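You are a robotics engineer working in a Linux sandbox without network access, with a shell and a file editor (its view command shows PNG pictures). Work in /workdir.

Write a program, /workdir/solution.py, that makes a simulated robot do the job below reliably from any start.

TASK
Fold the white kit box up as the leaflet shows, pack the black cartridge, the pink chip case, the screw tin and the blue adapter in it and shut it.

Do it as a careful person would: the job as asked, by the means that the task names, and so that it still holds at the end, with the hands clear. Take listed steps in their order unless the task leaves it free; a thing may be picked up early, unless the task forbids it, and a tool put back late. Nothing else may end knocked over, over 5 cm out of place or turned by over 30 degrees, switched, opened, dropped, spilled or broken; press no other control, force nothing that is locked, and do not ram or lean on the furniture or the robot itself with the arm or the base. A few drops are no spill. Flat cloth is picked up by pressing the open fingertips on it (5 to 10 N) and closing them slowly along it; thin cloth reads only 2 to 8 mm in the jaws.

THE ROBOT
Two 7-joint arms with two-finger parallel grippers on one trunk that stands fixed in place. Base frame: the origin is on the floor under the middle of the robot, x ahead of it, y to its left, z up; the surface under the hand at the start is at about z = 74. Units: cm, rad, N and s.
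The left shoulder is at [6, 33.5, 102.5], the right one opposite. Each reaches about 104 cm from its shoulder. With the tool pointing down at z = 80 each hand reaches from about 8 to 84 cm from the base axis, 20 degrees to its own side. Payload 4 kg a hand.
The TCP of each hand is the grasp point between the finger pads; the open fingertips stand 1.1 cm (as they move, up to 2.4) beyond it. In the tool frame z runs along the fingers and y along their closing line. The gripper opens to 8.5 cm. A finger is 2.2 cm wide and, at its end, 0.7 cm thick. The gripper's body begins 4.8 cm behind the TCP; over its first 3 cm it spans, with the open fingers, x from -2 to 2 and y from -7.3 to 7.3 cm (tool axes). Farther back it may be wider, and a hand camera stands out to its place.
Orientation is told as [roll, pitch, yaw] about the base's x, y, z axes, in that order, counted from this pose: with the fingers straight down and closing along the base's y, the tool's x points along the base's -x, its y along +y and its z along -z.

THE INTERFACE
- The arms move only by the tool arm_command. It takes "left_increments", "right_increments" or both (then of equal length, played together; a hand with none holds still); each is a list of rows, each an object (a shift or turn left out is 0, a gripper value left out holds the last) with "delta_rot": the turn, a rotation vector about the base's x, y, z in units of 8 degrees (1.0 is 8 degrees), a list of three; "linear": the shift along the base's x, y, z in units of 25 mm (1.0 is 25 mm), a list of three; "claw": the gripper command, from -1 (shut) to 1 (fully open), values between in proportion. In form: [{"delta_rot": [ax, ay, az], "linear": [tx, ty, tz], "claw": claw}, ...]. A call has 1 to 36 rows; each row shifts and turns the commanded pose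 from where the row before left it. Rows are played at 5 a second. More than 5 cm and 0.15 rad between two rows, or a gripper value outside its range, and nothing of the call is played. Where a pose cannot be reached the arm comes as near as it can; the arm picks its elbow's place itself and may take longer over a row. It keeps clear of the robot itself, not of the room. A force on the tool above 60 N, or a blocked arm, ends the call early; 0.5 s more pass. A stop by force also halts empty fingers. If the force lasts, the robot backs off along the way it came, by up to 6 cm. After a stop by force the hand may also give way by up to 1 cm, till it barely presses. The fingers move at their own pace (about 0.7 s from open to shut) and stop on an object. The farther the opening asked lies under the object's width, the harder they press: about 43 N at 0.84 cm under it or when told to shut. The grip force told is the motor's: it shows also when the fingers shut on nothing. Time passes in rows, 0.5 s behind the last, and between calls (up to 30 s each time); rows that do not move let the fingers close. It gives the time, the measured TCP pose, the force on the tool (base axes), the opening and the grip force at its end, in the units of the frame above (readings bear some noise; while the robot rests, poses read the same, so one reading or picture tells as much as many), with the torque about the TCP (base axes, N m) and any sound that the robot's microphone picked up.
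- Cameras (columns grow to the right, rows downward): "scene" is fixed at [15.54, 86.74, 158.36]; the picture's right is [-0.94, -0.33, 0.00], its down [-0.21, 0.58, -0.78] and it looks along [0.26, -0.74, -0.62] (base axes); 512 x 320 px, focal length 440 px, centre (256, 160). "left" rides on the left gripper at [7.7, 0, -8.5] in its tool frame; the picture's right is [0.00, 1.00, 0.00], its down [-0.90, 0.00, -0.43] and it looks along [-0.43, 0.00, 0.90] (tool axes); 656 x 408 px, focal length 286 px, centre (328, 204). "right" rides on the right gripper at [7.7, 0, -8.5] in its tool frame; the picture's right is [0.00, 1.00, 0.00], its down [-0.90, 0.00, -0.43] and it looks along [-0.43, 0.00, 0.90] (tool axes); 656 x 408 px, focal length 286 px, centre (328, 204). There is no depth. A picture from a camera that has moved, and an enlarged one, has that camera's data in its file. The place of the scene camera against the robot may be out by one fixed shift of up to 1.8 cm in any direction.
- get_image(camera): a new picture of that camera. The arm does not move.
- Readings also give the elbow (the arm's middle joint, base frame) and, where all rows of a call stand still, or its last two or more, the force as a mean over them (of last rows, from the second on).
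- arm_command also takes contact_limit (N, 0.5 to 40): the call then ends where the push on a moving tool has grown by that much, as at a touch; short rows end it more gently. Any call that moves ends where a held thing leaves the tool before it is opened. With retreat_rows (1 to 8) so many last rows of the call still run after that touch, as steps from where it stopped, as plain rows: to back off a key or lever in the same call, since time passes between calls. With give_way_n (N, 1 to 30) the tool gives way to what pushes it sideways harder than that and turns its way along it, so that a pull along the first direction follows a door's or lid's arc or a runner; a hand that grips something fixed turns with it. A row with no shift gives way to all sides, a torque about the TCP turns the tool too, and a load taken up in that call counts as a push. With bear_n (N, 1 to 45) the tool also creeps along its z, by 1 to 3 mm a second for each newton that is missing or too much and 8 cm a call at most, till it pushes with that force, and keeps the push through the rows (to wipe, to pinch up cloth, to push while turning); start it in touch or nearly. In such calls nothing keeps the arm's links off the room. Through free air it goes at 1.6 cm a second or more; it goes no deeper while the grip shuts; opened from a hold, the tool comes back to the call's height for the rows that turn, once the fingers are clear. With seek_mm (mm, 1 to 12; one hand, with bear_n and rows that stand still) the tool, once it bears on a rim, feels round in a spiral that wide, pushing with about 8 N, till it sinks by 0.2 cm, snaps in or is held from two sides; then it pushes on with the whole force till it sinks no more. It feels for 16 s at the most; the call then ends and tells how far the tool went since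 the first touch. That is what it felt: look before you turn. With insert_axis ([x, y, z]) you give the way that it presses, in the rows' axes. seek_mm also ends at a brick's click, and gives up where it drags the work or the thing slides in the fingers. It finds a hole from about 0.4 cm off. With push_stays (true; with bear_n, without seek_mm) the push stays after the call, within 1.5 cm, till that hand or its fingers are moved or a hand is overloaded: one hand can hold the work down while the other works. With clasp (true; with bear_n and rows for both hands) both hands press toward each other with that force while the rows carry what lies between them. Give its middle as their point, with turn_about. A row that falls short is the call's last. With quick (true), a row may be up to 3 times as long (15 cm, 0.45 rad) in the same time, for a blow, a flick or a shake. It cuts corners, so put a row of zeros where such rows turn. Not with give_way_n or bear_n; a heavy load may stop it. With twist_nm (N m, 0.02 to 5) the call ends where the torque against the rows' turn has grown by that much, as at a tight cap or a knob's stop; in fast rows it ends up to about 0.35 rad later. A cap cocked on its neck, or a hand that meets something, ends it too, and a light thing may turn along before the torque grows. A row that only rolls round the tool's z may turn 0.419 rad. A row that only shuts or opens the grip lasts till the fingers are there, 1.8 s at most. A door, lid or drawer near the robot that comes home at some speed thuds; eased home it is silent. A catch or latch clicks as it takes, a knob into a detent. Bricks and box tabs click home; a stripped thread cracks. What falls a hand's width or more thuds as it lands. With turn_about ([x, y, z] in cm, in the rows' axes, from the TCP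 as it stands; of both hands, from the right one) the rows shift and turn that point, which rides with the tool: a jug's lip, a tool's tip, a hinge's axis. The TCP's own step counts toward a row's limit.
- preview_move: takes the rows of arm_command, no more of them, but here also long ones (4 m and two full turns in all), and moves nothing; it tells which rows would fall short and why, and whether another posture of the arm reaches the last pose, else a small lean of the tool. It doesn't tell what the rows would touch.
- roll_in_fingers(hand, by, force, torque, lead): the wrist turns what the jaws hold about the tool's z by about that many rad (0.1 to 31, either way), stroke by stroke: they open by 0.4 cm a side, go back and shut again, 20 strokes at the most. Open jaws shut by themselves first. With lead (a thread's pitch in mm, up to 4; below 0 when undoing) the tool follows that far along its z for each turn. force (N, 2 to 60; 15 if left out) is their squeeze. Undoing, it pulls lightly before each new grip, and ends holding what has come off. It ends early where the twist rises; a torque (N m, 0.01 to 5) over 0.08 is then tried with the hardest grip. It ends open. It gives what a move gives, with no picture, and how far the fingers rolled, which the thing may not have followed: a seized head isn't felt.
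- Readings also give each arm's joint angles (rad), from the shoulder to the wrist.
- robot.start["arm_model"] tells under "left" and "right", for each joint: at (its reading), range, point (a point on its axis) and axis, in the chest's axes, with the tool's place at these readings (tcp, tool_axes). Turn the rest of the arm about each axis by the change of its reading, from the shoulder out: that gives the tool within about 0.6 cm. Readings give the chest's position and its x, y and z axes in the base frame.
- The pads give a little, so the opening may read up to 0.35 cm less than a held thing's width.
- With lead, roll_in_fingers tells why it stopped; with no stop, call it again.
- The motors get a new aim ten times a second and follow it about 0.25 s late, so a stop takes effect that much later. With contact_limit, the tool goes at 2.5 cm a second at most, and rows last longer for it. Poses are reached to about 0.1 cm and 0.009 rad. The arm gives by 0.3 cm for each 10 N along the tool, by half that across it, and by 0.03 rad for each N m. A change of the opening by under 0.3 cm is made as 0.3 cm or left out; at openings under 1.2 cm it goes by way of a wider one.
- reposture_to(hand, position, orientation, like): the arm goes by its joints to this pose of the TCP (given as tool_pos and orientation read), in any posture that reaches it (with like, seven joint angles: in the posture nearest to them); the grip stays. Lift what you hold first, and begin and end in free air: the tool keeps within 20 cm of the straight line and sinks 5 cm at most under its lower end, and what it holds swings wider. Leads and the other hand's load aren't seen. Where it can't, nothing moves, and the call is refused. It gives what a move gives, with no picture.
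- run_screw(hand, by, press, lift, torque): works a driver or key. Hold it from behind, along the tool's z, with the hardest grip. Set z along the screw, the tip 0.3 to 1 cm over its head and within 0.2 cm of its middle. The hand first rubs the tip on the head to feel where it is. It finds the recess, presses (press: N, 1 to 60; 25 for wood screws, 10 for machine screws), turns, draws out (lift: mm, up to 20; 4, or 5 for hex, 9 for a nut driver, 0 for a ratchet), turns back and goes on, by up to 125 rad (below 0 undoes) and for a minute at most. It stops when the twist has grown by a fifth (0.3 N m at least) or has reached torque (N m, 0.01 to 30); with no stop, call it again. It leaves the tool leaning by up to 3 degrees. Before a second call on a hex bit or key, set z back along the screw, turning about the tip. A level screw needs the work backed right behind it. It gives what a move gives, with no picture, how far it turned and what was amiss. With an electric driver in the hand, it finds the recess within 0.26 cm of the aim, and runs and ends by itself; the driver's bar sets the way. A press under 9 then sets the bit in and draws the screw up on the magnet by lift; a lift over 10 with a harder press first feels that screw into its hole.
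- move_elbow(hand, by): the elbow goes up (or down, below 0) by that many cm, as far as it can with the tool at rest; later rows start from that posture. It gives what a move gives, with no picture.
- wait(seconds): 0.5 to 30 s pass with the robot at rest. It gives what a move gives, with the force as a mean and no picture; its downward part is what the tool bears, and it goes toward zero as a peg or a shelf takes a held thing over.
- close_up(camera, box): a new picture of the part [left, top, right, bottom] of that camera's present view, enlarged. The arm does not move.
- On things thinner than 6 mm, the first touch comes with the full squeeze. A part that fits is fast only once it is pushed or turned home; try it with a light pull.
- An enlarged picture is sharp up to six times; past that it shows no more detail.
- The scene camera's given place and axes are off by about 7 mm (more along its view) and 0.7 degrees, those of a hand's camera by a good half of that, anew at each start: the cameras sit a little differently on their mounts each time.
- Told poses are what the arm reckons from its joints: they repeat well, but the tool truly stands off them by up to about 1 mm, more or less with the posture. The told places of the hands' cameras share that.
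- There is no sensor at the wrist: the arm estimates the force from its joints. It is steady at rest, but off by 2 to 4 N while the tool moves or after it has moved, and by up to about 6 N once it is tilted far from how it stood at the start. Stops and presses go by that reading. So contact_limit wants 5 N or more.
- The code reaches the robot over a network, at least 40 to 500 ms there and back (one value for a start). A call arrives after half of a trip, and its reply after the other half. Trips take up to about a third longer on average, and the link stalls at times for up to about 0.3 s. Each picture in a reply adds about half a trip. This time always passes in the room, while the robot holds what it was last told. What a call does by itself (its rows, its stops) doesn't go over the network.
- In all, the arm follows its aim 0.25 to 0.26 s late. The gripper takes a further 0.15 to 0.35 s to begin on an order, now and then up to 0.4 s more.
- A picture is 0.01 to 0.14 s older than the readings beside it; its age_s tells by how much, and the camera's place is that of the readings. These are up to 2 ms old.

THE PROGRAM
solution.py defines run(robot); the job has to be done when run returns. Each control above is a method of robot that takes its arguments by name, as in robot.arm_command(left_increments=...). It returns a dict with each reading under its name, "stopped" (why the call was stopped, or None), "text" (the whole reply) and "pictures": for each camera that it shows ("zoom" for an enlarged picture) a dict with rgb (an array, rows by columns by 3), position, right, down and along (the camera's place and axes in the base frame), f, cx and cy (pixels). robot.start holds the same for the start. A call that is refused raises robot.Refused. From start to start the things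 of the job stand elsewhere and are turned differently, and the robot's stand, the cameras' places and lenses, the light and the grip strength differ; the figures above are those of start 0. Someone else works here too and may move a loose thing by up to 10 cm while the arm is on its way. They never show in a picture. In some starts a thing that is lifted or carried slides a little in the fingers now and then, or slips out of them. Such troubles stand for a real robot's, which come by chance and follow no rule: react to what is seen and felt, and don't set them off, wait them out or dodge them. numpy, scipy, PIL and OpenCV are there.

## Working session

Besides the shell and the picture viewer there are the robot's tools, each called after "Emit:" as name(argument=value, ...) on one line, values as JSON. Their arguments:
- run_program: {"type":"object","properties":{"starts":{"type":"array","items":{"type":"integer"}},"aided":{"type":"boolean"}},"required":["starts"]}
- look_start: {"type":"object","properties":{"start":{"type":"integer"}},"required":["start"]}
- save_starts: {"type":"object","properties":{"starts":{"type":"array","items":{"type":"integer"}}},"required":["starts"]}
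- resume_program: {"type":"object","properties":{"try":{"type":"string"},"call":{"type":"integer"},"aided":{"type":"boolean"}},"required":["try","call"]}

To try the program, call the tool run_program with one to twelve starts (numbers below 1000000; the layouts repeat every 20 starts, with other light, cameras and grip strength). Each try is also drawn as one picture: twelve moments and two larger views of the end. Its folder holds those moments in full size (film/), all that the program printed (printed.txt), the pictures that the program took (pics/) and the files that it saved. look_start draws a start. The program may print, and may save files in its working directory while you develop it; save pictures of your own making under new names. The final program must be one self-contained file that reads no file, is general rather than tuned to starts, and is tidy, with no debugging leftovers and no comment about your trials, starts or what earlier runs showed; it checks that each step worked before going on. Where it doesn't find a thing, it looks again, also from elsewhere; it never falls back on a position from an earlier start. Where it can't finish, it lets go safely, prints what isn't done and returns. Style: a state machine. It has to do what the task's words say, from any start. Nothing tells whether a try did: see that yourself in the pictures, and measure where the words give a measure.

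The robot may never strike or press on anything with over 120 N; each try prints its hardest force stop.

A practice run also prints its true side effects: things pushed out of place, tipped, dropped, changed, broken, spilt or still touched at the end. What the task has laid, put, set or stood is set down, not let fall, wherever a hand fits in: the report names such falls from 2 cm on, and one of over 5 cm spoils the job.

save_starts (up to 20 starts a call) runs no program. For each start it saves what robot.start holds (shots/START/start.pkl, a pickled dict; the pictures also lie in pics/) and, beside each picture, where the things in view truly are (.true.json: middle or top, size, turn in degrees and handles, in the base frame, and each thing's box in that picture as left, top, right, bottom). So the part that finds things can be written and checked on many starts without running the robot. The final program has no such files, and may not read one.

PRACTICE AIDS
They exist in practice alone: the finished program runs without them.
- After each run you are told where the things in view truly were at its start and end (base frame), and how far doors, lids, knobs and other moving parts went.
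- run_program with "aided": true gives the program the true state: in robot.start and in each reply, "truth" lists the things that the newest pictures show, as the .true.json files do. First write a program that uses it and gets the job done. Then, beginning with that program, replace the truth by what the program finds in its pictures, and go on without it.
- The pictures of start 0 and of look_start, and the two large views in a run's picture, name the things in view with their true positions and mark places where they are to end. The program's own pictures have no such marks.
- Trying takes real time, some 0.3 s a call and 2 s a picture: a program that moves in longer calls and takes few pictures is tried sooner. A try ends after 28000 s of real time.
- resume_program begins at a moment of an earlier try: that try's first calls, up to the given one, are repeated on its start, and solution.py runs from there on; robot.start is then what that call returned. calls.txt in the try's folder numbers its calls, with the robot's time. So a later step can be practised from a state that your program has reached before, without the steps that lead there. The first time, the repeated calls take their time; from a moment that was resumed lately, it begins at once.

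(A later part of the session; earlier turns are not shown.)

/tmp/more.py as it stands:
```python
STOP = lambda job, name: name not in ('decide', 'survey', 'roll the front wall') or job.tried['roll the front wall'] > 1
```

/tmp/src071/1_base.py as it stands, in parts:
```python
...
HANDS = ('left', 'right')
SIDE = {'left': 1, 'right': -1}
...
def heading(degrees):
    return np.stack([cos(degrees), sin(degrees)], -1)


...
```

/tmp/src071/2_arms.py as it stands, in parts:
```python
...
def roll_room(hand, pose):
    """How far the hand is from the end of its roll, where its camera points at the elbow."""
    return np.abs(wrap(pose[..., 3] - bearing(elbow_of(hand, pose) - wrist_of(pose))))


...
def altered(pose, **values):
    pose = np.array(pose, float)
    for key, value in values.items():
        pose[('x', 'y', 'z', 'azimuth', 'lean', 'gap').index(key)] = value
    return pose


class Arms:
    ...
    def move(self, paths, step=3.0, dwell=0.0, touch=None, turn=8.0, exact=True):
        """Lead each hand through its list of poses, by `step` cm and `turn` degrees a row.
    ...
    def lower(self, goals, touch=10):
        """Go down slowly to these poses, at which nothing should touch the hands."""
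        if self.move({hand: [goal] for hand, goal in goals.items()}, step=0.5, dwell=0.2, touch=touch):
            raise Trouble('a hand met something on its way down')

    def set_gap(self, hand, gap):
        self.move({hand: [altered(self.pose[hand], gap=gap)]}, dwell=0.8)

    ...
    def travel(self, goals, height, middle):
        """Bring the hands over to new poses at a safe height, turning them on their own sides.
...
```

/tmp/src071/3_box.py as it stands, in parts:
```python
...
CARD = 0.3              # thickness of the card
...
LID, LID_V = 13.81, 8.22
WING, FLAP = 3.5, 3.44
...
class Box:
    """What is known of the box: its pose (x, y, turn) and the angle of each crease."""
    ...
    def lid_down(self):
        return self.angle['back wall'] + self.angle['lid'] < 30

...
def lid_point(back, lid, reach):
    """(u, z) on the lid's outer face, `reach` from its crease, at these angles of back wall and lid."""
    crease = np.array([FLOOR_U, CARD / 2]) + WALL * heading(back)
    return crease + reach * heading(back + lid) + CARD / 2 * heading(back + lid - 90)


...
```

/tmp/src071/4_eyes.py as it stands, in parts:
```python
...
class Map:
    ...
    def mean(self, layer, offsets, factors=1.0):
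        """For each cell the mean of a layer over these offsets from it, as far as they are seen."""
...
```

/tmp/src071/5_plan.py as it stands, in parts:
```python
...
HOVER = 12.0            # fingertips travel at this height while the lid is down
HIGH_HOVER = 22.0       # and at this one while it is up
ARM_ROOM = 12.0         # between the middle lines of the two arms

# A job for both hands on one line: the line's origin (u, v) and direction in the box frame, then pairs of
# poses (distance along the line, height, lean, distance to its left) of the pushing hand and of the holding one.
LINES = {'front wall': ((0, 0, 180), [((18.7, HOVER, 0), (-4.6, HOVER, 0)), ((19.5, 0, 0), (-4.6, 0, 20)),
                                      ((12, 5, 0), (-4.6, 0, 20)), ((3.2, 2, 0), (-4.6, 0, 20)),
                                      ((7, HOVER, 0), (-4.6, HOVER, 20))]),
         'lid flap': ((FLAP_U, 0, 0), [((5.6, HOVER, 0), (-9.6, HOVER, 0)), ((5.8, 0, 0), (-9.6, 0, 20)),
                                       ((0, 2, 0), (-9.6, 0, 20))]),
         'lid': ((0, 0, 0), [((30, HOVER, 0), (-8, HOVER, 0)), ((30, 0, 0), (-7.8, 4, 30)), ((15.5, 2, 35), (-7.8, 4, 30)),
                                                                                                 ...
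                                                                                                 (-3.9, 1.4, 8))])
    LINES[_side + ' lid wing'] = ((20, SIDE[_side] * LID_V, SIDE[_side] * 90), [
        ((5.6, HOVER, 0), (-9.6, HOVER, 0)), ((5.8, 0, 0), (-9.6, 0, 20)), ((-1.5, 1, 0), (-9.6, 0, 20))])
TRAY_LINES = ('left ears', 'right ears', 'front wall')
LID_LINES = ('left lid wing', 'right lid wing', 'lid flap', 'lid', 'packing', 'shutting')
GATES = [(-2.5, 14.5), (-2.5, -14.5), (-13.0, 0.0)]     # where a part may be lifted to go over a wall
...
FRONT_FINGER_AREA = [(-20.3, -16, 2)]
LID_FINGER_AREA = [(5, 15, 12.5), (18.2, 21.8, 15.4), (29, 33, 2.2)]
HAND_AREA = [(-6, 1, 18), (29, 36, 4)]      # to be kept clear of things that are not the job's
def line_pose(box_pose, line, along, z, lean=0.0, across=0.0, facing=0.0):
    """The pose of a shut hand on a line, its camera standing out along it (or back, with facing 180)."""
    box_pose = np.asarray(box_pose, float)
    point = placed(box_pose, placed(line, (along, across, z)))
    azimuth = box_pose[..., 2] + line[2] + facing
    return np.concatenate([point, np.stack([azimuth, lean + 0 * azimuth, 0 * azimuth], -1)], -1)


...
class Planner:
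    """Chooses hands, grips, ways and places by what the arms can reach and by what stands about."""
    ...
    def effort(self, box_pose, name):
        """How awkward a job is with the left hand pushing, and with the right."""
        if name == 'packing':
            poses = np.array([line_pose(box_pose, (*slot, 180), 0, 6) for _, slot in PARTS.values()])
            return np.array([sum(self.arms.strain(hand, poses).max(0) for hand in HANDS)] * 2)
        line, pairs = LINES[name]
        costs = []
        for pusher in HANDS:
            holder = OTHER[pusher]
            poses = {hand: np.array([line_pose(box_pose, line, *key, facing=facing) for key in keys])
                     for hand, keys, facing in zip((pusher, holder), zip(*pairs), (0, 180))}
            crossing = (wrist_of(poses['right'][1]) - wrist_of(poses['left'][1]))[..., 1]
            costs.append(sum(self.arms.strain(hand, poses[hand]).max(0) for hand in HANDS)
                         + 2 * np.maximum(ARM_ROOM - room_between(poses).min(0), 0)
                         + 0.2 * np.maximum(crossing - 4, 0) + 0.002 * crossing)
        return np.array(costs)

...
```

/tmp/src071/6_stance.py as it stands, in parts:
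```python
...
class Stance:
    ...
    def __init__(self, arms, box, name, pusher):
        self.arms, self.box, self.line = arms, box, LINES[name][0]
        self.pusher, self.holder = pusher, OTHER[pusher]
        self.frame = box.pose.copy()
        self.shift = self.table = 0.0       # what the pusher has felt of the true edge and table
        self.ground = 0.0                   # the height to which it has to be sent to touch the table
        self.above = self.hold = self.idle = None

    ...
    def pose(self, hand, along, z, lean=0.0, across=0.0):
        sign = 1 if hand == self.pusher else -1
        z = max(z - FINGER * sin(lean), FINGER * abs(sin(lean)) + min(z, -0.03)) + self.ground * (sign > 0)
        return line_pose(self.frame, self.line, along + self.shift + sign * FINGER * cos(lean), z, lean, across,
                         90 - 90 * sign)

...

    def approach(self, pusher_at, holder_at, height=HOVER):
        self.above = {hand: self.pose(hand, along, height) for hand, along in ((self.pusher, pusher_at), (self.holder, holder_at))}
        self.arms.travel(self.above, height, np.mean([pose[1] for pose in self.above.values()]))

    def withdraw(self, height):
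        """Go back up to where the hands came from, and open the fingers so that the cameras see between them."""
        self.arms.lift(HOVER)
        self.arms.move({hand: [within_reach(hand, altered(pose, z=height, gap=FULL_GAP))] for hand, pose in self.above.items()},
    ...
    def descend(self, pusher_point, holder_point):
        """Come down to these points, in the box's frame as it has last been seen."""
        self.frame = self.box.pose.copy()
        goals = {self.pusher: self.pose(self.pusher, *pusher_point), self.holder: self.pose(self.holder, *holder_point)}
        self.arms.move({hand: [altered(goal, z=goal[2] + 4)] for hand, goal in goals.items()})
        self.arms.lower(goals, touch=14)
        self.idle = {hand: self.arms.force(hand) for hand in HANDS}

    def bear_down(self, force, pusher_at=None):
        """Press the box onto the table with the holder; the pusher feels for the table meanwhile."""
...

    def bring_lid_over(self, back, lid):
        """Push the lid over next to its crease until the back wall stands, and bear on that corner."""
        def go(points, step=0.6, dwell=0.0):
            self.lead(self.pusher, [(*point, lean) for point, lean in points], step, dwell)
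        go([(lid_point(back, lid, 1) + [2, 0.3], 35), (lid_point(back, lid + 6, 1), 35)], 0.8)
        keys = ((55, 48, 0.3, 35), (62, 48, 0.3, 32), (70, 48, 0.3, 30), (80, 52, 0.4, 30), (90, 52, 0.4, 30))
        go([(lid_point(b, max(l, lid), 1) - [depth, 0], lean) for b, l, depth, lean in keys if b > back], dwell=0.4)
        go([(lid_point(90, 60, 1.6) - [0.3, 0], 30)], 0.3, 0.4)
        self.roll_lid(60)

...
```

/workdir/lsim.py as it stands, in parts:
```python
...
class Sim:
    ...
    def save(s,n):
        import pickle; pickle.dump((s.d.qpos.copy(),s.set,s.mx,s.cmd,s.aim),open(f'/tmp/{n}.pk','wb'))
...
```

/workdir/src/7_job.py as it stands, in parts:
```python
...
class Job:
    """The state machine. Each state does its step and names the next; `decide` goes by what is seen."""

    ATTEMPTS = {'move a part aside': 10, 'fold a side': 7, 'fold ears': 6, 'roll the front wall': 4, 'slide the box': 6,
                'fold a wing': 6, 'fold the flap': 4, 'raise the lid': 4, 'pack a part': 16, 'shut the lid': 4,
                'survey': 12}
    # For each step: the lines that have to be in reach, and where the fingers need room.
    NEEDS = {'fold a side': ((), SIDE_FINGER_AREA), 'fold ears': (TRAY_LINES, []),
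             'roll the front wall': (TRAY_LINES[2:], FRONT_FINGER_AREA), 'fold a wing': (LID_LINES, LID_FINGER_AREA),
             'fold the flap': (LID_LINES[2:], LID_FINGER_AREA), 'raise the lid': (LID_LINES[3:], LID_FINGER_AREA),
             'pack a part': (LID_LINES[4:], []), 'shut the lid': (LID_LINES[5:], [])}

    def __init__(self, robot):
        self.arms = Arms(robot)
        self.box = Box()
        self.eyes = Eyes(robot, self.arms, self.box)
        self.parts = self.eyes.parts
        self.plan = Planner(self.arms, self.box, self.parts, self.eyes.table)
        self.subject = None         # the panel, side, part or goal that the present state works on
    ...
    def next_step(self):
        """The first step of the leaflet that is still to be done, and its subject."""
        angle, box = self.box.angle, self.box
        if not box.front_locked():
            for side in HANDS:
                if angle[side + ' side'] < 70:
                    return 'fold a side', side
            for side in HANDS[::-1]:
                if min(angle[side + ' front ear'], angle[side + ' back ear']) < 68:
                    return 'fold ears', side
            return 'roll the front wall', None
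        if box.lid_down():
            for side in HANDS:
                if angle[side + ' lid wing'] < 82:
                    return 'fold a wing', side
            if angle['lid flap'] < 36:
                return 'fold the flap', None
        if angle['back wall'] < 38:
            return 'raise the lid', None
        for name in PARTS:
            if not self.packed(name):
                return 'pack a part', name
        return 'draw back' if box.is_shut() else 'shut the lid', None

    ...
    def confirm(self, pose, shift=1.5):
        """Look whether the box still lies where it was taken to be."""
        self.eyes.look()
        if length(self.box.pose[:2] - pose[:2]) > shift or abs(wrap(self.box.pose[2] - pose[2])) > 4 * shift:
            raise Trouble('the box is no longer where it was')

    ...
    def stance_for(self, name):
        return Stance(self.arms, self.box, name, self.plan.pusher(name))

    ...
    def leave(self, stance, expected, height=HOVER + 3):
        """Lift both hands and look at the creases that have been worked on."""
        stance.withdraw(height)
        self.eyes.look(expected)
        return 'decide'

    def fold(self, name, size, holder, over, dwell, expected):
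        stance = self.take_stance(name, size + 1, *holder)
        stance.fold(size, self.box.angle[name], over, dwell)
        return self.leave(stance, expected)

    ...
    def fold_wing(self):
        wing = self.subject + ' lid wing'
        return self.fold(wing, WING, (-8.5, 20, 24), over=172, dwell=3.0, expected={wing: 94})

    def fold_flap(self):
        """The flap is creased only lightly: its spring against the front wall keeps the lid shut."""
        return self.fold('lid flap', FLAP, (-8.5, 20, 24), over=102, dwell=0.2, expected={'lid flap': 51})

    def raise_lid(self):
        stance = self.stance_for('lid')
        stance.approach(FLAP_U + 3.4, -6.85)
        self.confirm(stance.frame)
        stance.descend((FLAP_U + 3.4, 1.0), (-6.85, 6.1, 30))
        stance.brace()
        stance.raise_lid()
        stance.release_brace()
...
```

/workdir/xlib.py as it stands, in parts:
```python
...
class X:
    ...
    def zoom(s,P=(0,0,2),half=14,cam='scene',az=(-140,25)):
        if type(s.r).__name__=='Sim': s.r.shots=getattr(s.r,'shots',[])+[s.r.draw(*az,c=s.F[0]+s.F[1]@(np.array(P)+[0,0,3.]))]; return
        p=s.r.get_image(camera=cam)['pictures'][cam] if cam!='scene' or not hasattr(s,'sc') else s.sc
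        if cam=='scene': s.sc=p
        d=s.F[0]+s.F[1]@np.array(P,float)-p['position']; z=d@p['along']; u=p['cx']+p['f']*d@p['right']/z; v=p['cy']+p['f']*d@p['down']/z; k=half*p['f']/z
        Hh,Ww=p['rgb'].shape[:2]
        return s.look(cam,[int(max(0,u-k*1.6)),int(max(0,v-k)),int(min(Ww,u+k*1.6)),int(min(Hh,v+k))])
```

View /workdir/runs/072_start86/film.png

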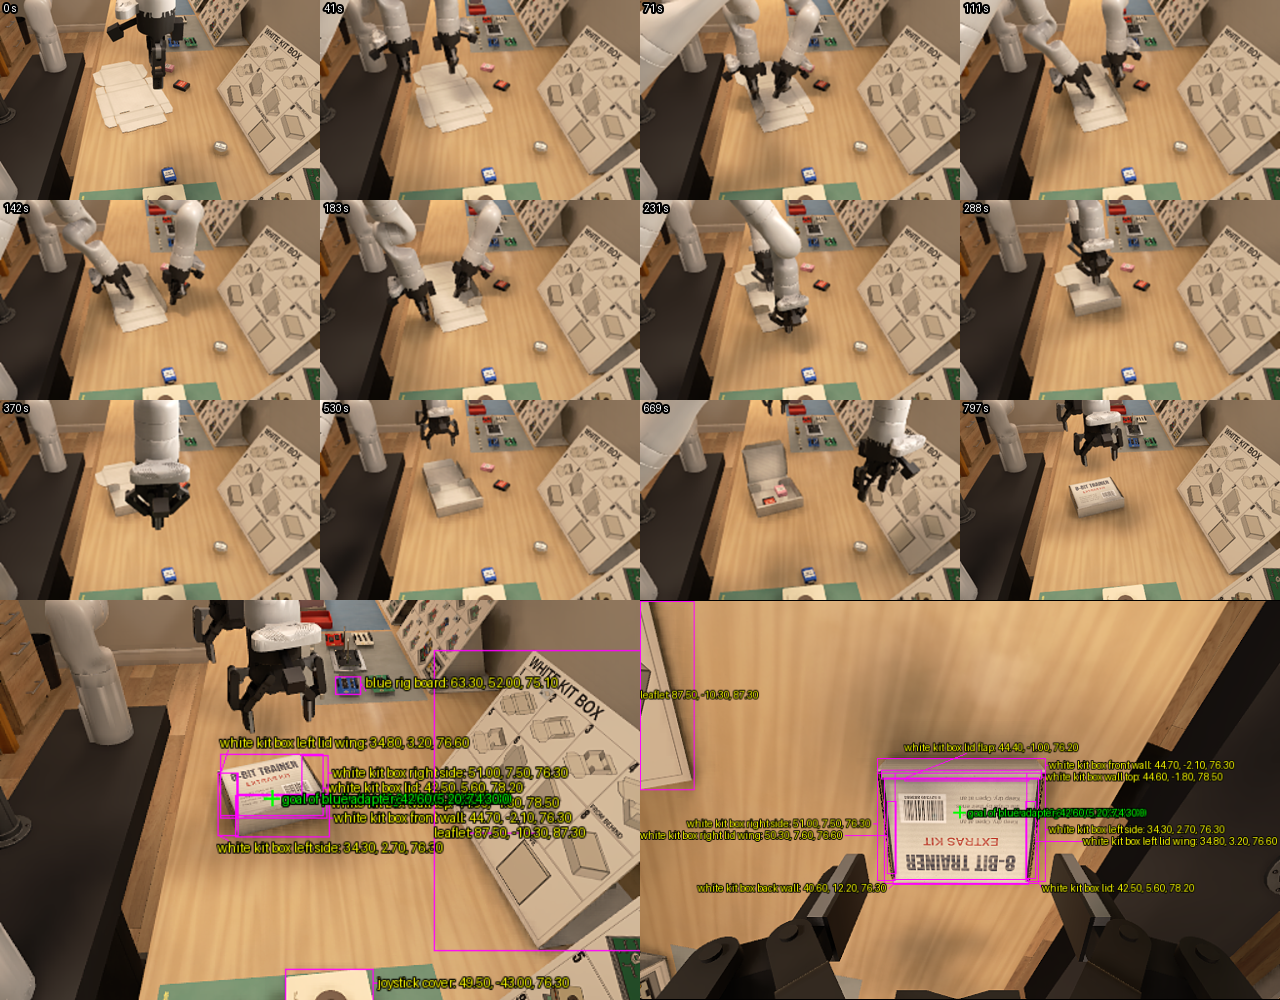

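```bash
cd /workdir; cat > v/inside.py <<'E'
import sys, glob, json, os, re
import numpy as np
from PIL import Image, ImageDraw
runs=sorted(glob.glob(sys.argv[1]))
tiles=[]
for r in runs:
    ps=sorted(glob.glob(r+'/pics/*_left.png')+glob.glob(r+'/pics/*_right.png'))
    # pairs of the last looks: ..., look_back, approach, brace, rolled, tucked, end
    pick=ps[-12:-6]
    best=None
    for p in pick[2:]:
        im=np.array(Image.open(p).convert('RGB')).astype(float)
        blue=((im[...,2]>im[...,0]*1.4)&(im[...,2]>60))
        red=((im[...,0]>im[...,1]*2.2)&(im[...,0]>90))
        sc=min(blue.sum(),red.sum())
        if best is None or sc>best[0]:
            ys,xs=np.nonzero(blue|red); best=(sc,p,np.median(xs) if len(xs) else 328,np.median(ys) if len(ys) else 204)
    _,p,cx,cy=best
    cx=int(np.clip(cx,160,656-160)); cy=int(np.clip(cy,130,408-130))
    t=Image.open(p).convert('RGB').crop((cx-160,cy-130,cx+160,cy+130))
    ImageDraw.Draw(t).text((3,3),os.path.basename(r)+' '+os.path.basename(p),fill=(255,255,0))
    tiles.append(t)
W=4; H=(len(tiles)+W-1)//W
m=Image.new('RGB',(320*W,260*H))
for i,t in enumerate(tiles): m.paste(t,(320*(i%W),260*(i//W)))
m.save(sys.argv[2])
E
python3 v/inside.py 'runs/072_*' v/inside072.png; ls v/*.png | head -50; ls pics | head
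```

```text
v/a.png
v/b.png
v/inside072.png
v/maps.png
v/scenes0.png
v/scenes1.png
```

View /workdir/v/inside072.png

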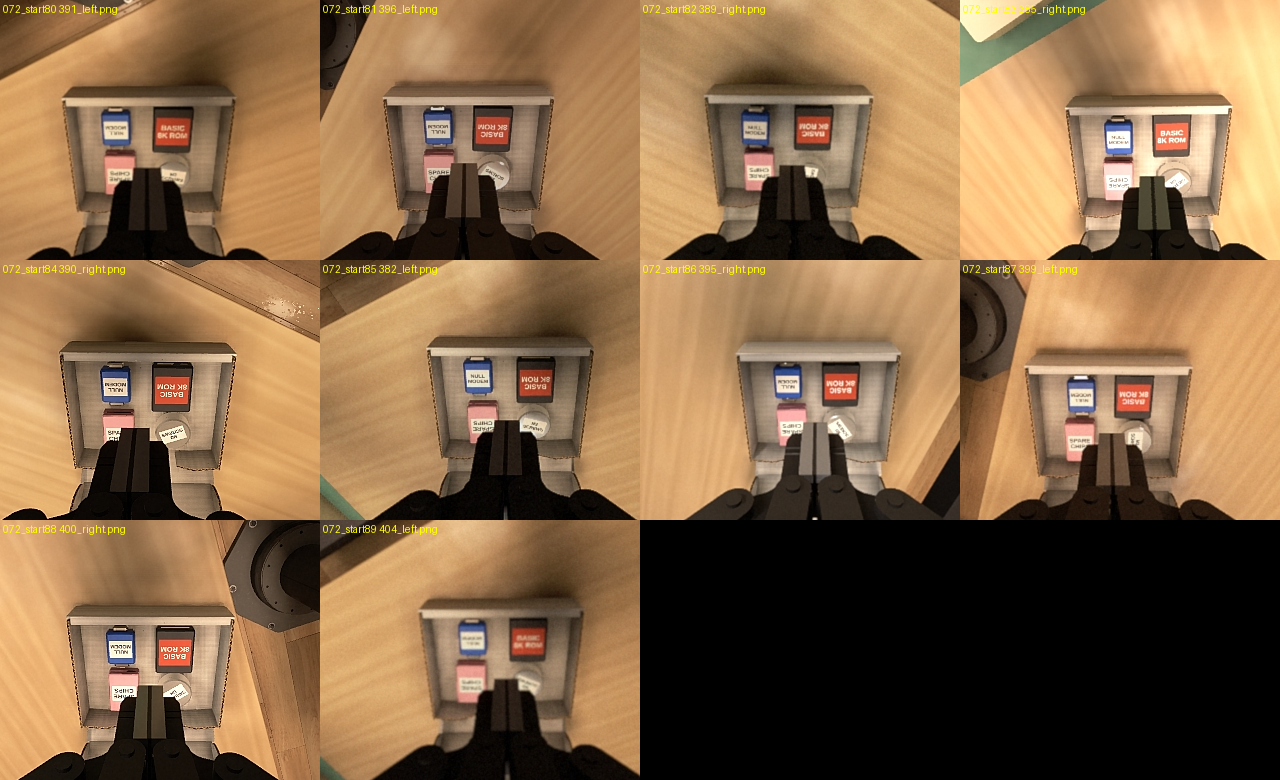

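```bash
cd /workdir; ls runs/00[1-4]*/pics | head -60; find runs -name '*zoom*.png' | head -20
```

```text
runs/002_start0/pics:
000_left.json
000_left.png
000_right.json
000_right.png
000_scene.json
000_scene.png
003_left.json
003_left.png
004_zoom.json
004_zoom.png
006_zoom.json
006_zoom.png
007_zoom.json
007_zoom.png
008_zoom.json
008_zoom.png
010_left.json
010_left.png

runs/003_start0/pics:
000_left.json
000_left.png
000_right.json
000_right.png
000_scene.json
000_scene.png
003_left.json
003_left.png
004_zoom.json
004_zoom.png
006_zoom.json
006_zoom.png
007_zoom.json
007_zoom.png
008_zoom.json
008_zoom.png
009_zoom.json
009_zoom.png
013_left.json
013_left.png
014_zoom.json
014_zoom.png
015_zoom.json
015_zoom.png
016_zoom.json
016_zoom.png
018_left.json
018_left.png
021_left.json
021_left.png

runs/004_start2/pics:
000_left.json
000_left.png
000_right.json
000_right.png
000_scene.json
000_scene.png
001_scene.json
runs/034_start2/pics/189_zoom.png
runs/018_start2/pics/089_zoom.png
runs/018_start2/pics/092_zoom.png
runs/018_start2/pics/081_zoom.png
runs/018_start2/pics/085_zoom.png
runs/006_start2/pics/036_zoom.png
runs/006_start2/pics/047_zoom.png
runs/006_start2/pics/043_zoom.png
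runs/006_start2/pics/030_zoom.png
runs/006_start2/pics/039_zoom.png
runs/006_start2/pics/015_zoom.png
runs/025_start2/pics/150_zoom.png
runs/029_start2/pics/199_zoom.png
runs/029_start2/pics/194_zoom.png
runs/012_start2/pics/087_zoom.png
runs/012_start2/pics/097_zoom.png
runs/012_start2/pics/093_zoom.png
runs/032_start2/pics/196_zoom.png
runs/035_start2/pics/213_zoom.png
runs/019_start2/pics/103_zoom.png
```

```bash
cd /workdir; python3 - <<'E'
from PIL import Image
import glob
ps=sorted(glob.glob('runs/003_start0/pics/*zoom.png'))
for p in ps: print(p, Image.open(p).size)
m=Image.new('RGB',(1312,1000))
for i,p in enumerate(ps[:6]):
    im=Image.open(p); im.thumbnail((656,333)); m.paste(im,(656*(i%2),333*(i//2)))
m.save('v/a.png')
E
```

```text
runs/003_start0/pics/004_zoom.png (656, 408)
runs/003_start0/pics/006_zoom.png (656, 408)
runs/003_start0/pics/007_zoom.png (656, 408)
runs/003_start0/pics/008_zoom.png (656, 408)
runs/003_start0/pics/009_zoom.png (656, 408)
runs/003_start0/pics/014_zoom.png (656, 408)
runs/003_start0/pics/015_zoom.png (656, 408)
runs/003_start0/pics/016_zoom.png (656, 408)
```

View /workdir/v/a.png

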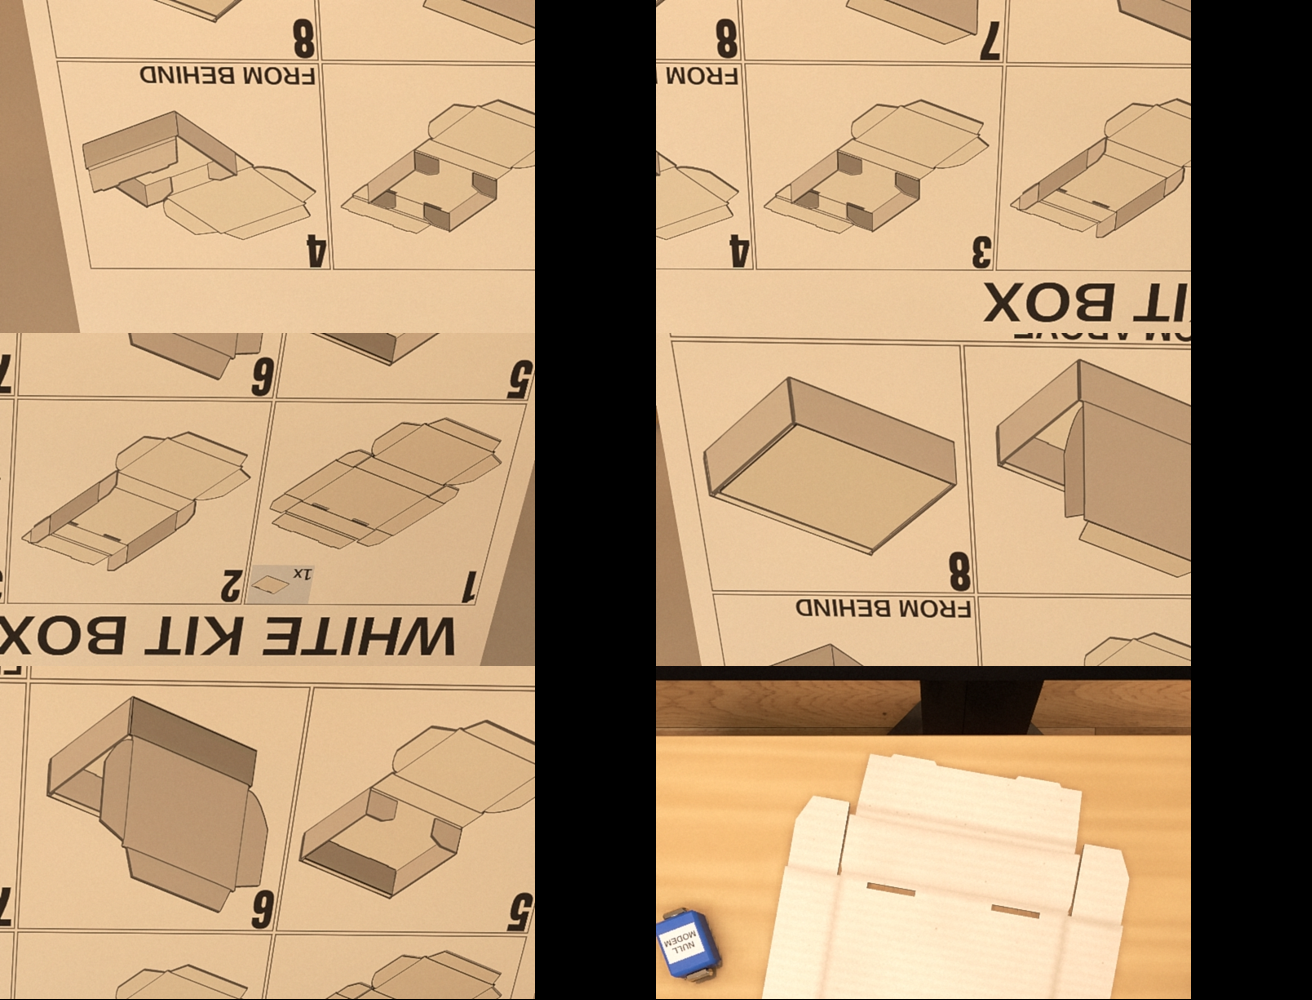

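```bash
cd /workdir; mkdir -p keep; cp -r src keep/src072; cp solution.py keep/solution072.py
cat v/resm.py; cat /tmp/m1.py; sed -n 60,101p src/dev.py
```

```text
"""resm.py more.py 'STATE' RUN...: dev solution that resumes any of these runs at the first STATE (or RUN:CALL); prints the calls"""
import sys,pickle,subprocess,os,re,numpy as np
f=lambda d:{k:np.round(v,4).tolist() for k,v in d.items()}
S=[]
for run in sys.argv[3:]:
    if ':' in run: run,call=run.split(':'); call=int(call)
    else: call=int(re.search(r'== '+sys.argv[2]+r'.*#(\d+)',open(f'/workdir/runs/{run}/log.txt').read()).group(1))
    L=pickle.load(open(f'/workdir/runs/{run}/log.pkl','rb'))
    e=[e for e in L if e['what'].startswith('eyes.') and e['call']>=call][0]
    r=[x for x in L if 'left_tool_pos' in x and x['call']<=call][-1]
    S.append(dict(key=list(r['left_tool_pos'])+list(r['right_tool_pos']),pose=np.round(e['pose'],3).tolist(),angle=f(e['angle']),parts=f(e['parts']),mounts=f(e['mounts']),wood=f(e['wood']),front=float([x for x in L if x['what']=='eyes.look'][0]['pose'][0]-19)))
    print(run,call)
src=f'''
_init = Job.__init__
def _resumed(self, robot):
    _init(self, robot)
    r = self.arms.reading
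    e = min({S}, key=lambda e: length(np.r_[r['left_tool_pos'], r['right_tool_pos']] - e['key']))
    self.box.pose = np.array(e['pose']); self.box.angle = e['angle']
    self.parts.update({{k: np.array(v) for k, v in e['parts'].items()}})
    for h, m in e['mounts'].items(): self.eyes.mounts[h][:] = m
    self.eyes.wood.update(e['wood'])
    t = self.eyes.table; t.front = e['front']; t.taken = lambda p: np.zeros(p.shape[:-1], bool)
    first = [globals().get('FIRST', 'decide')]
    self.states['survey'] = lambda: first.pop() if first and first[0] != 'survey' else self.survey()
Job.__init__ = _resumed
'''+open(sys.argv[1]).read()
open('/tmp/extra.py','w').write(src); subprocess.run(['/workdir/build','dev','/tmp/extra.py'],env=dict(os.environ,V='0'))
STOP = lambda job, name: name not in ('decide', 'survey', 'fold a wing', 'fold the flap')
                if n not in last or length(p[:2] - last[n]) > 0.5:
                    last[n] = p[:2].copy(); o += f" {n.split()[0]}({p[0]:.1f} {p[1]:.1f} {p[2]:.0f})"
        o += ' sight ' + ''.join(n[:2] + ',' for n in PARTS if n in eyes.in_sight)
        note(o)
    def wrapf(name):
        f = getattr(eyes, name)
        def g(*a, **k):
            t0 = time.process_time()
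            LOG.append({'what': 'eyes.' + name, 'call': DEV['n'], 'args': a, 'pose': None if job.box.pose is None else job.box.pose.copy(), 'angle': dict(job.box.angle),
                        'parts': {n: p.copy() for n, p in job.parts.items()}, 'mounts': {h: m.copy() for h, m in eyes.mounts.items()}, 'wood': dict(eyes.wood)})
            try: return f(*a, **k)
            finally: report(name, t0)
        setattr(eyes, name, g)
    wrapf('look'); wrapf('survey')
    adopt, slid = eyes.adopt, eyes.has_slid
    def adopt2(match):
        DEV['q'] = match.quality(3); return adopt(match)
    def slid2(hand, name, before):
        now = eyes.hold_picture(hand, name)
        l = cv2.matchTemplate(now, before[26:-26, 26:-26], cv2.TM_CCOEFF_NORMED)
        note('   ~slid', np.array(np.unravel_index(l.argmax(), l.shape)) - 26, f'{l.max():.2f} {l[18:-18, 18:-18].max():.2f}')
        return l.max() > l[18:-18, 18:-18].max() + 0.15
    eyes.adopt = adopt2; eyes.has_slid = slid2
def run(robot):
    DEV['file'] = open('log.txt', 'w')
    job = DEV['job'] = Job(Spy(robot))
    spy_eyes(job)
    def wrapped(name, f):
        def g():
            DEV['state'] = name
            if name != 'decide': note(f"== {name} {job.subject if isinstance(job.subject, str) else np.round(job.subject, 1) if isinstance(job.subject, np.ndarray) else job.subject and job.subject[0]} #{DEV['n']} t={job.arms.reading['clock']:.0f}")
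            if STOP and STOP(job, name): raise SystemExit
            try: return f()
            except Trouble as t: note('!! ', t); raise
            finally:
                if name != 'decide' and VERBOSE: print(f"#{DEV['n']} {name}:{changes('state')}" if False else f"#{DEV['n']} {name}:{changes('st')}")
        return g
    job.states = {n: wrapped(n, f) for n, f in job.states.items()}
    try: job.run()
    except SystemExit: pass
    finally:
        pickle.dump(LOG, open('log.pkl', 'wb')); print('calls', DEV['n'], 'clock', job.arms.reading['clock'])
```

```bash
cd /workdir; python3 - <<'E'
import re
def sub(p, a, b):
    s=open(p).read(); assert a in s, (p,a); open(p,'w').write(s.replace(a,b))
P='src/5_plan.py'
sub(P,"""# poses (distance along the line, height, lean, distance to its left) of the pushing hand and of the holding one.""",
"""# poses (distance along the line, height, lean, distance to its left, turn) of the pushing hand and of the holding one.""")
sub(P,"""    LINES[_side + ' lid wing'] = ((20, SIDE[_side] * LID_V, SIDE[_side] * 90), [
        ((5.6, HOVER, 0), (-9.6, HOVER, 0)), ((5.8, 0, 0), (-9.6, 0, 20)), ((-1.5, 1, 0), (-9.6, 0, 20))])
""","""    LINES[_side + ' lid wing'] = (_foot, [((2, HIGH_HOVER, 0, -11 * SIDE[_side], 180), (-9.3, HIGH_HOVER, 0))] + [
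        ((along, 13, WING_LEAN, -u * SIDE[_side], 180 + turn * SIDE[_side]), (-9.2, 0, 25))
        for along, u, turn in ((4, 11, -20), (2, 10, 12), (1.3, 8.7, 44), (0.2, 8, 76), (-1.2, 8, 108))])
""")
sub(P,"ARM_ROOM = 12.0         # between the middle lines of the two arms\n",
"ARM_ROOM = 12.0         # between the middle lines of the two arms\nWING_LEAN = -30.0       # keeps a hand that works on a wing clear of the flap\n")
sub(P,"""LID_LINES = ('left lid wing', 'right lid wing', 'lid flap', 'lid', 'packing', 'shutting')""",
"""LID_LINES = ('lid flap', 'lid', 'packing', 'shutting')
WING_LINES = ('left lid wing', 'right lid wing', 'packing', 'shutting')""")
sub(P,"LID_FINGER_AREA = [(5, 15, 12.5), (18.2, 21.8, 15.4), (29, 33, 2.2)]","LID_FINGER_AREA = [(5, 15, 12.5), (29, 33, 2.2)]")
sub(P,"""            poses = {hand: np.array([line_pose(box_pose, line, *key, facing=facing) for key in keys])
                     for hand, keys, facing in zip((pusher, holder), zip(*pairs), (0, 180))}
""","""            poses = {pusher: np.array([line_pose(box_pose, line, *key) for key, _ in pairs]),
                     holder: np.array([line_pose(box_pose, line, *key, facing=180) for _, key in pairs])}
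""")
sub(P,"""                         + 0.2 * np.maximum(crossing - 4, 0) + 0.002 * crossing)""",
"""                         + 0.2 * np.maximum(40 - roll_room(pusher, poses[pusher]).min(0), 0) * ('wing' in name)
                         + 0.2 * np.maximum(crossing - 4, 0) + 0.002 * crossing)""")

S='src/6_stance.py'
sub(S,"""    def approach(self, pusher_at, holder_at, height=HOVER):
        self.above = {hand: self.pose(hand, along, height) for hand, along in ((self.pusher, pusher_at), (self.holder, holder_at))}
        self.arms.travel(self.above, height, np.mean([pose[1] for pose in self.above.values()]))
""","""    def approach(self, pusher_at, holder_at, height=HOVER):
        self.hover(self.pose(self.pusher, pusher_at, height), self.pose(self.holder, holder_at, height), height)

    def hover(self, pusher_pose, holder_pose, height):
        self.above = {self.pusher: pusher_pose, self.holder: holder_pose}
        self.arms.travel(self.above, height, np.mean([pose[1] for pose in self.above.values()]))
""")
sub(S,"""        goals = {self.pusher: self.pose(self.pusher, *pusher_point), self.holder: self.pose(self.holder, *holder_point)}
        self.arms.move(""","""        self.come_down({self.pusher: self.pose(self.pusher, *pusher_point), self.holder: self.pose(self.holder, *holder_point)})

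    def come_down(self, goals):
        self.arms.move(""")
sub(S,"""    def bring_lid_over(self, back, lid):""",'''    def at_wing(self, u, angle, reach, z, gap, lean=WING_LEAN):
        """The pusher's pose with its fingers on both sides of a wing that stands at this angle, its crease at `u`."""
        side = np.sign(self.line[2])
        line = u, side * LID_V, side * (90 + angle)
        return altered(line_pose(self.frame, line, reach, z, lean, facing=180), gap=gap)

    def on_lid(self, reach):
        """(u, z) in the middle of the lid's card, `reach` from its crease, as the lid has last been seen."""
        back, lid = self.box.angle['back wall'], self.box.angle['lid']
        return lid_point(back, lid, reach) - CARD / 2 * heading(back + lid - 90)

    def swing_wing(self):
        """Take a wing of the standing lid between the fingers and turn it in, as far as the inner finger has room."""
        arms, hand, rest = self.arms, self.pusher, self.box.angle[self.name]
        (upright, _), (u, z) = self.on_lid(0), self.on_lid(9.4)
        arms.lower({hand: self.at_wing(u, rest, 2.4, z, 5.0)})
        arms.move({hand: [self.at_wing((u + upright) / 2, rest, 2.4, z, 5.0), self.at_wing(upright, rest, 2.4, z, 3.5)]}, dwell=0.4)
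        arms.set_gap(hand, 0.1)
        arms.move({hand: [self.at_wing(upright, angle, 2.4, z, 0.1) for angle in np.linspace(rest, 108, 12)]}, dwell=3.0)
        arms.move({hand: [self.at_wing(upright, angle, 2.4, z, 0.1) for angle in np.linspace(100, 66, 5)]})
        arms.set_gap(hand, 2.8)
        arms.move({hand: [self.at_wing(upright, 66, 6.0, z + 4, 2.8)]}, step=1.0)

    def press_wing(self):
        """Slide the open fingers over the lid's edge and its half-folded wing, and press the two together."""
        arms, hand = self.arms, self.pusher
        u, z = self.on_lid(9.4)
        arms.move({hand: [self.at_wing(u - 1.5, 0, 6.5, z + 4, 2.8), self.at_wing(u - 1.5, -20, 5.0, z, 2.8)]})
        keys = ((-1.3, -20, 2.2), (-1.5, -20, 1.0), (-1.5, -15, -0.5), (-1.3, 0, -2.2))
        arms.move({hand: [self.at_wing(u + ahead, angle, reach, z, 2.8) for ahead, angle, reach in keys]}, step=0.5, dwell=0.2)
        arms.move({hand: [self.at_wing(u - 0.8, 0, -2.2, z, 1.25)]}, dwell=4.0)
        arms.move({hand: [self.at_wing(u - 1.3, 0, -2.2, z, 2.8)]}, dwell=0.6)
        arms.move({hand: [self.at_wing(u - 1.3, 0, 3.5, z + 1, 2.8)]}, step=0.8)

    def bring_lid_over(self, back, lid):''')
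sub(S,"self.arms, self.box, self.line = arms, box, LINES[name][0]","self.arms, self.box, self.name, self.line = arms, box, name, LINES[name][0]")

J='src/7_job.py'
sub(J,"""'fold a wing': (LID_LINES, LID_FINGER_AREA),
             'fold the flap': (LID_LINES[2:], LID_FINGER_AREA), 'raise the lid': (LID_LINES[3:], LID_FINGER_AREA),
             'pack a part': (LID_LINES[4:], []), 'shut the lid': (LID_LINES[5:], [])}""",
"""'fold the flap': (LID_LINES, LID_FINGER_AREA),
             'raise the lid': (LID_LINES[1:], LID_FINGER_AREA), 'fold a wing': (WING_LINES, []),
             'pack a part': (LID_LINES[2:], []), 'shut the lid': (LID_LINES[3:], [])}""")
sub(J,"""        if box.lid_down():
            for side in HANDS:
                if angle[side + ' lid wing'] < 82:
                    return 'fold a wing', side
            if angle['lid flap'] < 36:
                return 'fold the flap', None
        if angle['back wall'] < 38:
            return 'raise the lid', None
""","""        if box.lid_down() and angle['lid flap'] < 36:
            return 'fold the flap', None
        if angle['back wall'] < 38:
            return 'raise the lid', None
        for side in HANDS:
            if angle[side + ' lid wing'] < 82 and angle['back wall'] + angle['lid'] < 115:
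                return 'fold a wing', side
""")
sub(J,"""        wing = self.subject + ' lid wing'
        return self.fold(wing, WING, (-8.5, 20, 24), over=172, dwell=3.0, expected={wing: 94})
""","""        wing = self.subject + ' lid wing'
        stance = self.stance_for(wing)
        stance.hover(stance.at_wing(stance.on_lid(9.4)[0], 0, 3.0, HIGH_HOVER, 5.0, 0), stance.pose(stance.holder, -8.2, HIGH_HOVER), HIGH_HOVER)
        self.confirm(stance.frame)
        stance.frame = self.box.pose.copy()
        stance.come_down({stance.pusher: stance.at_wing(stance.on_lid(9.4)[0], 0, 3.0, 17.5, 5.0), stance.holder: stance.pose(stance.holder, -8.2, 1.8, 25)})
        stance.bear_down(28)
        self.confirm(stance.frame, 1.0)
        stance.frame = self.box.pose.copy()
        if self.box.angle[wing] < 55:
            stance.swing_wing()
        stance.press_wing()
        return self.leave(stance, {wing: 94}, HIGH_HOVER)
""")
E
cat > /tmp/pl.py <<'E'
import sys,glob,pickle,numpy as np
sys.path.insert(0,'/workdir'); import solution as S
class A:
    def strain(s,h,p): return S.strain(h,p)
pl=S.Planner(A(),S.Box(),{},None)
print('turn  '+' '.join(f'{x},{y:3d}' for x in (38,44,50) for y in (-15,0,15)))
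for t in range(-90,91,15):
    print(f'{t:4d}  '+' '.join(f"{max(pl.effort(np.array([x,y,t],float),n).min() for n in S.WING_LINES[:2]):6.1f}" for x in (38,44,50) for y in (-15,0,15)),
      '|',' '.join(f"{max(pl.effort(np.array([x,y,t],float),n).min() for n in S.WING_LINES[2:]):4.1f}" for x in (38,44,50) for y in (-15,0,15)))
E
V=0 ./build dev; python3 /tmp/pl.py
```

```text
turn  38,-15 38,  0 38, 15 44,-15 44,  0 44, 15 50,-15 50,  0 50, 15
 -90    13.2   16.2   27.2   16.7   16.9   26.5   22.0   21.6   33.2 |  0.0  0.0  0.0  0.0  0.0  0.0  1.5  0.0  0.7
 -75    13.9   12.5   19.7   12.1   21.8   34.6   32.2   30.3   41.7 |  0.0  0.0  0.8  0.0  0.0  0.0  1.4  0.0  0.7
 -60    10.2   18.3   10.8   28.0   26.8   27.9   33.8   36.5   38.1 |  0.0  3.7  7.0  0.0  0.0  1.1  0.9  0.0  0.5
 -45    14.3    3.3    4.6   16.2   14.8   11.7   22.7   23.4   26.7 |  0.0  5.1 12.0  0.0  0.8  6.2  0.5  0.0  3.4
 -30     4.5   -0.1    0.1    7.3    0.6    2.0   12.8   10.6   14.5 |  0.0  3.2 14.2  0.0  0.4 16.0  9.6  9.8 16.2
 -15     1.4   -0.1   -0.1    1.5   -0.1   -0.1    7.5   -0.0    0.7 |  0.0  0.3 11.2  4.1 10.8 23.7 14.5 16.6 24.4
   0    -0.1   -0.1   -0.1   -0.1   -0.1   -0.1    2.4   -0.1    2.4 |  0.0 12.1  0.0 12.0 16.2 12.0 21.1 21.8 21.1
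  15    -0.1   -0.1    1.4   -0.1   -0.1    1.5    0.7   -0.0    7.5 | 11.2  0.3  0.0 23.7 10.8  4.1 24.4 16.6 14.5
  30     0.1   -0.1    4.5    2.0    0.6    7.3   14.5   10.6   12.8 | 14.2  3.2  0.0 16.0  0.4  0.0 16.2  9.8  9.6
  45     4.6    3.3   14.3   11.7   14.8   16.2   26.7   23.4   22.7 | 12.0  5.1  0.0  6.2  0.8  0.0  3.4  0.0  0.5
  60    10.8   18.3   10.2   27.9   26.8   28.0   38.1   36.5   33.8 |  7.0  3.7  0.0  1.1  0.0  0.0  1.1  0.0  0.9
  75    19.7   12.5   13.9   34.6   21.8   12.1   41.7   30.3   32.2 |  0.8  0.0  0.0  0.0  0.0  0.0  1.4  0.0  1.5
  90    27.2   16.2   13.2   26.5   16.9   16.7   33.2   21.6   22.0 |  0.0  0.0  0.0  0.0  0.0  0.0  1.3  0.0  1.7
```

```bash
cd /workdir; sed -i "s/^WING_LINES = .*/WING_LINES = ('left lid wing', 'right lid wing', 'packing')/" src/5_plan.py
cat > /tmp/m2.py <<'E'
STOP = lambda job, name: name in ('pack a part', 'shut the lid') or job.tried['fold a wing'] > 2 or job.tried['survey'] > 1
E
grep -h "^== " runs/071_start64/log.txt | head -30; python3 v/resm.py /tmp/m2.py 'fold a wing' 071_start64 071_start62 071_start67
```

```text
== survey None #0 t=0
== fold a side left #13 t=18
== fold a side right #33 t=68
== fold ears right #53 t=110
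== fold ears left #71 t=146
== roll the front wall None #89 t=186
== slide the box [38.4  0.6 22.7] #129 t=264
== fold a wing left #140 t=296
== fold a wing right #162 t=339
== fold the flap None #182 t=377
== slide the box [38.4  2.3 24. ] #205 t=420
== raise the lid None #215 t=441
== pack a part black cartridge #235 t=490
== pack a part pink chip case #259 t=538
== pack a part screw tin #283 t=580
== survey screw tin #294 t=596
== pack a part screw tin #309 t=619
== pack a part blue adapter #334 t=673
== shut the lid None #358 t=701
071_start64 140
071_start62 138
071_start67 160
```

Emit:
resume_program(try="071_start64", call=140, aided=true)

```text
start 64: the program ran to its end; ended at 504 s after 92 calls; force stops 0; side effects: none; picture: runs/073_start64/film.png
truly, at the start (base frame, cm): white kit box middle [44.4, 4.5, 74.1], turned -88.0 degrees; black cartridge middle [71.3, 33.9, 74.9], turned 173.0 degrees; white kit box inside top [44.6, 4.5, 74.3], turned -88.0 degrees; pink chip case middle [64.7, 25.0, 75.0], turned -37.0 degrees; screw tin middle [61.4, -12.4, 75.0], turned -100.0 degrees; blue adapter middle [40.3, -19.2, 74.8], turned -72.0 degrees; white kit box left side middle [44.1, 15.3, 74.1], turned to 0.0 degrees (shut 90.0, open 0.0); white kit box left back ear middle [53.6, 15.6, 74.1], turned to 0.0 degrees (shut 90.0, open 0.0); white kit box left front ear middle [34.3, 15.0, 74.1], turned to -0.0 degrees (shut 90.0, open 0.0); white kit box left lid wing middle [63.0, 15.0, 74.1], turned to 0.0 degrees (shut 90.0, open 0.0); white kit box right side middle [44.8, -6.3, 74.1], turned to 0.0 degrees (shut 90.0, open 0.0); white kit box back wall middle [54.0, 4.9, 74.1], turned to -0.0 degrees (shut 90.0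, open 0.0); white kit box right front ear middle [35.0, -6.6, 74.1], turned to -0.0 degrees (shut 90.0, open 0.0); white kit box right back ear middle [54.3, -5.9, 74.1], turned to 0.0 degrees (shut 90.0, open 0.0); fire button middle [37.5, -29.5, 75.4], turned -90.0 degrees; joystick cover middle [49.5, -33.0, 76.3], turned -88.0 degrees
truly, at the end (base frame, cm): white kit box middle [38.9, 0.8, 74.1], turned -68.0 degrees; black cartridge middle [71.3, 33.9, 74.9], turned 173.0 degrees; white kit box inside top [39.0, 0.9, 74.3], turned -68.0 degrees; pink chip case middle [64.7, 25.0, 75.0], turned -37.0 degrees; screw tin middle [61.4, -12.4, 75.0], turned -100.0 degrees; blue adapter middle [40.3, -19.2, 74.8], turned -72.0 degrees; white kit box lid flap middle [49.5, 5.2, 92.1], turned to 49.9 degrees (shut 90.0, open 0.0); white kit box right lid wing middle [51.2, -2.8, 84.6], turned to 96.2 degrees (shut 90.0, open 0.0); white kit box lid middle [49.5, 5.2, 84.0], turned to 35.7 degrees (shut 90.0, open 0.0); white kit box left lid wing middle [45.0, 12.1, 84.6], turned to 95.8 degrees (shut 90.0, open 0.0); white kit box wall top middle [32.3, -1.9, 78.5], turned to 86.9 degrees (shut 90.0, open 0.0); white kit box inner wall middle [32.7, -1.8, 76.4], turned to 92.1 degrees (shut 90.0, open 0.0); white kit box right back ear middle [48.0, -2.2, 76.3], turned to 85.1 degrees (shut 90.0, open 0.0); white kit box front wall middle [32.0, -2.0, 76.3], turned to 89.3 degrees (shut 90.0, open 0.0); white kit box left side middle [35.6, 8.8, 76.3], turned to 88.9 degrees (shut 90.0, open 0.0); white kit box left front ear middle [30.0, 3.6, 76.3], turned to 89.5 degrees (shut 90.0, open 0.0)
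truly, parts that move: white kit box left side turns from 90 (shut) to 0 (open) degrees: 0 at the start, 0 to 146.6 on the way, 88.9 at the end; white kit box left back ear turns from 90 (shut) to 0 (open) degrees: 0 at the start, -27.9 to 145.4 on the way, 85.1 at the end; white kit box left front ear turns from 90 (shut) to 0 (open) degrees: -0 at the start, -27.9 to 146.1 on the way, 89.5 at the end; white kit box left lid wing turns from 90 (shut) to 0 (open) degrees: 0 at the start, -1.1 to 167.4 on the way, 95.8 at the end; white kit box right side turns from 90 (shut) to 0 (open) degrees: 0 at the start, 0 to 146.6 on the way, 88.9 at the end; white kit box back wall turns from 90 (shut) to 0 (open) degrees: -0 at the start, -0.1 to 90.6 on the way, 45.2 at the end; white kit box right front ear turns from 90 (shut) to 0 (open) degrees: -0 at the start, -27.9 to 145.2 on the way, 89.5 at the end; white kit box right back ear turns from 90 (shut) to 0 (open) degrees: 0 at the start, -27.9 to 143.1 on the way, 85.1 at the end
calls 92 clock 503.7
```

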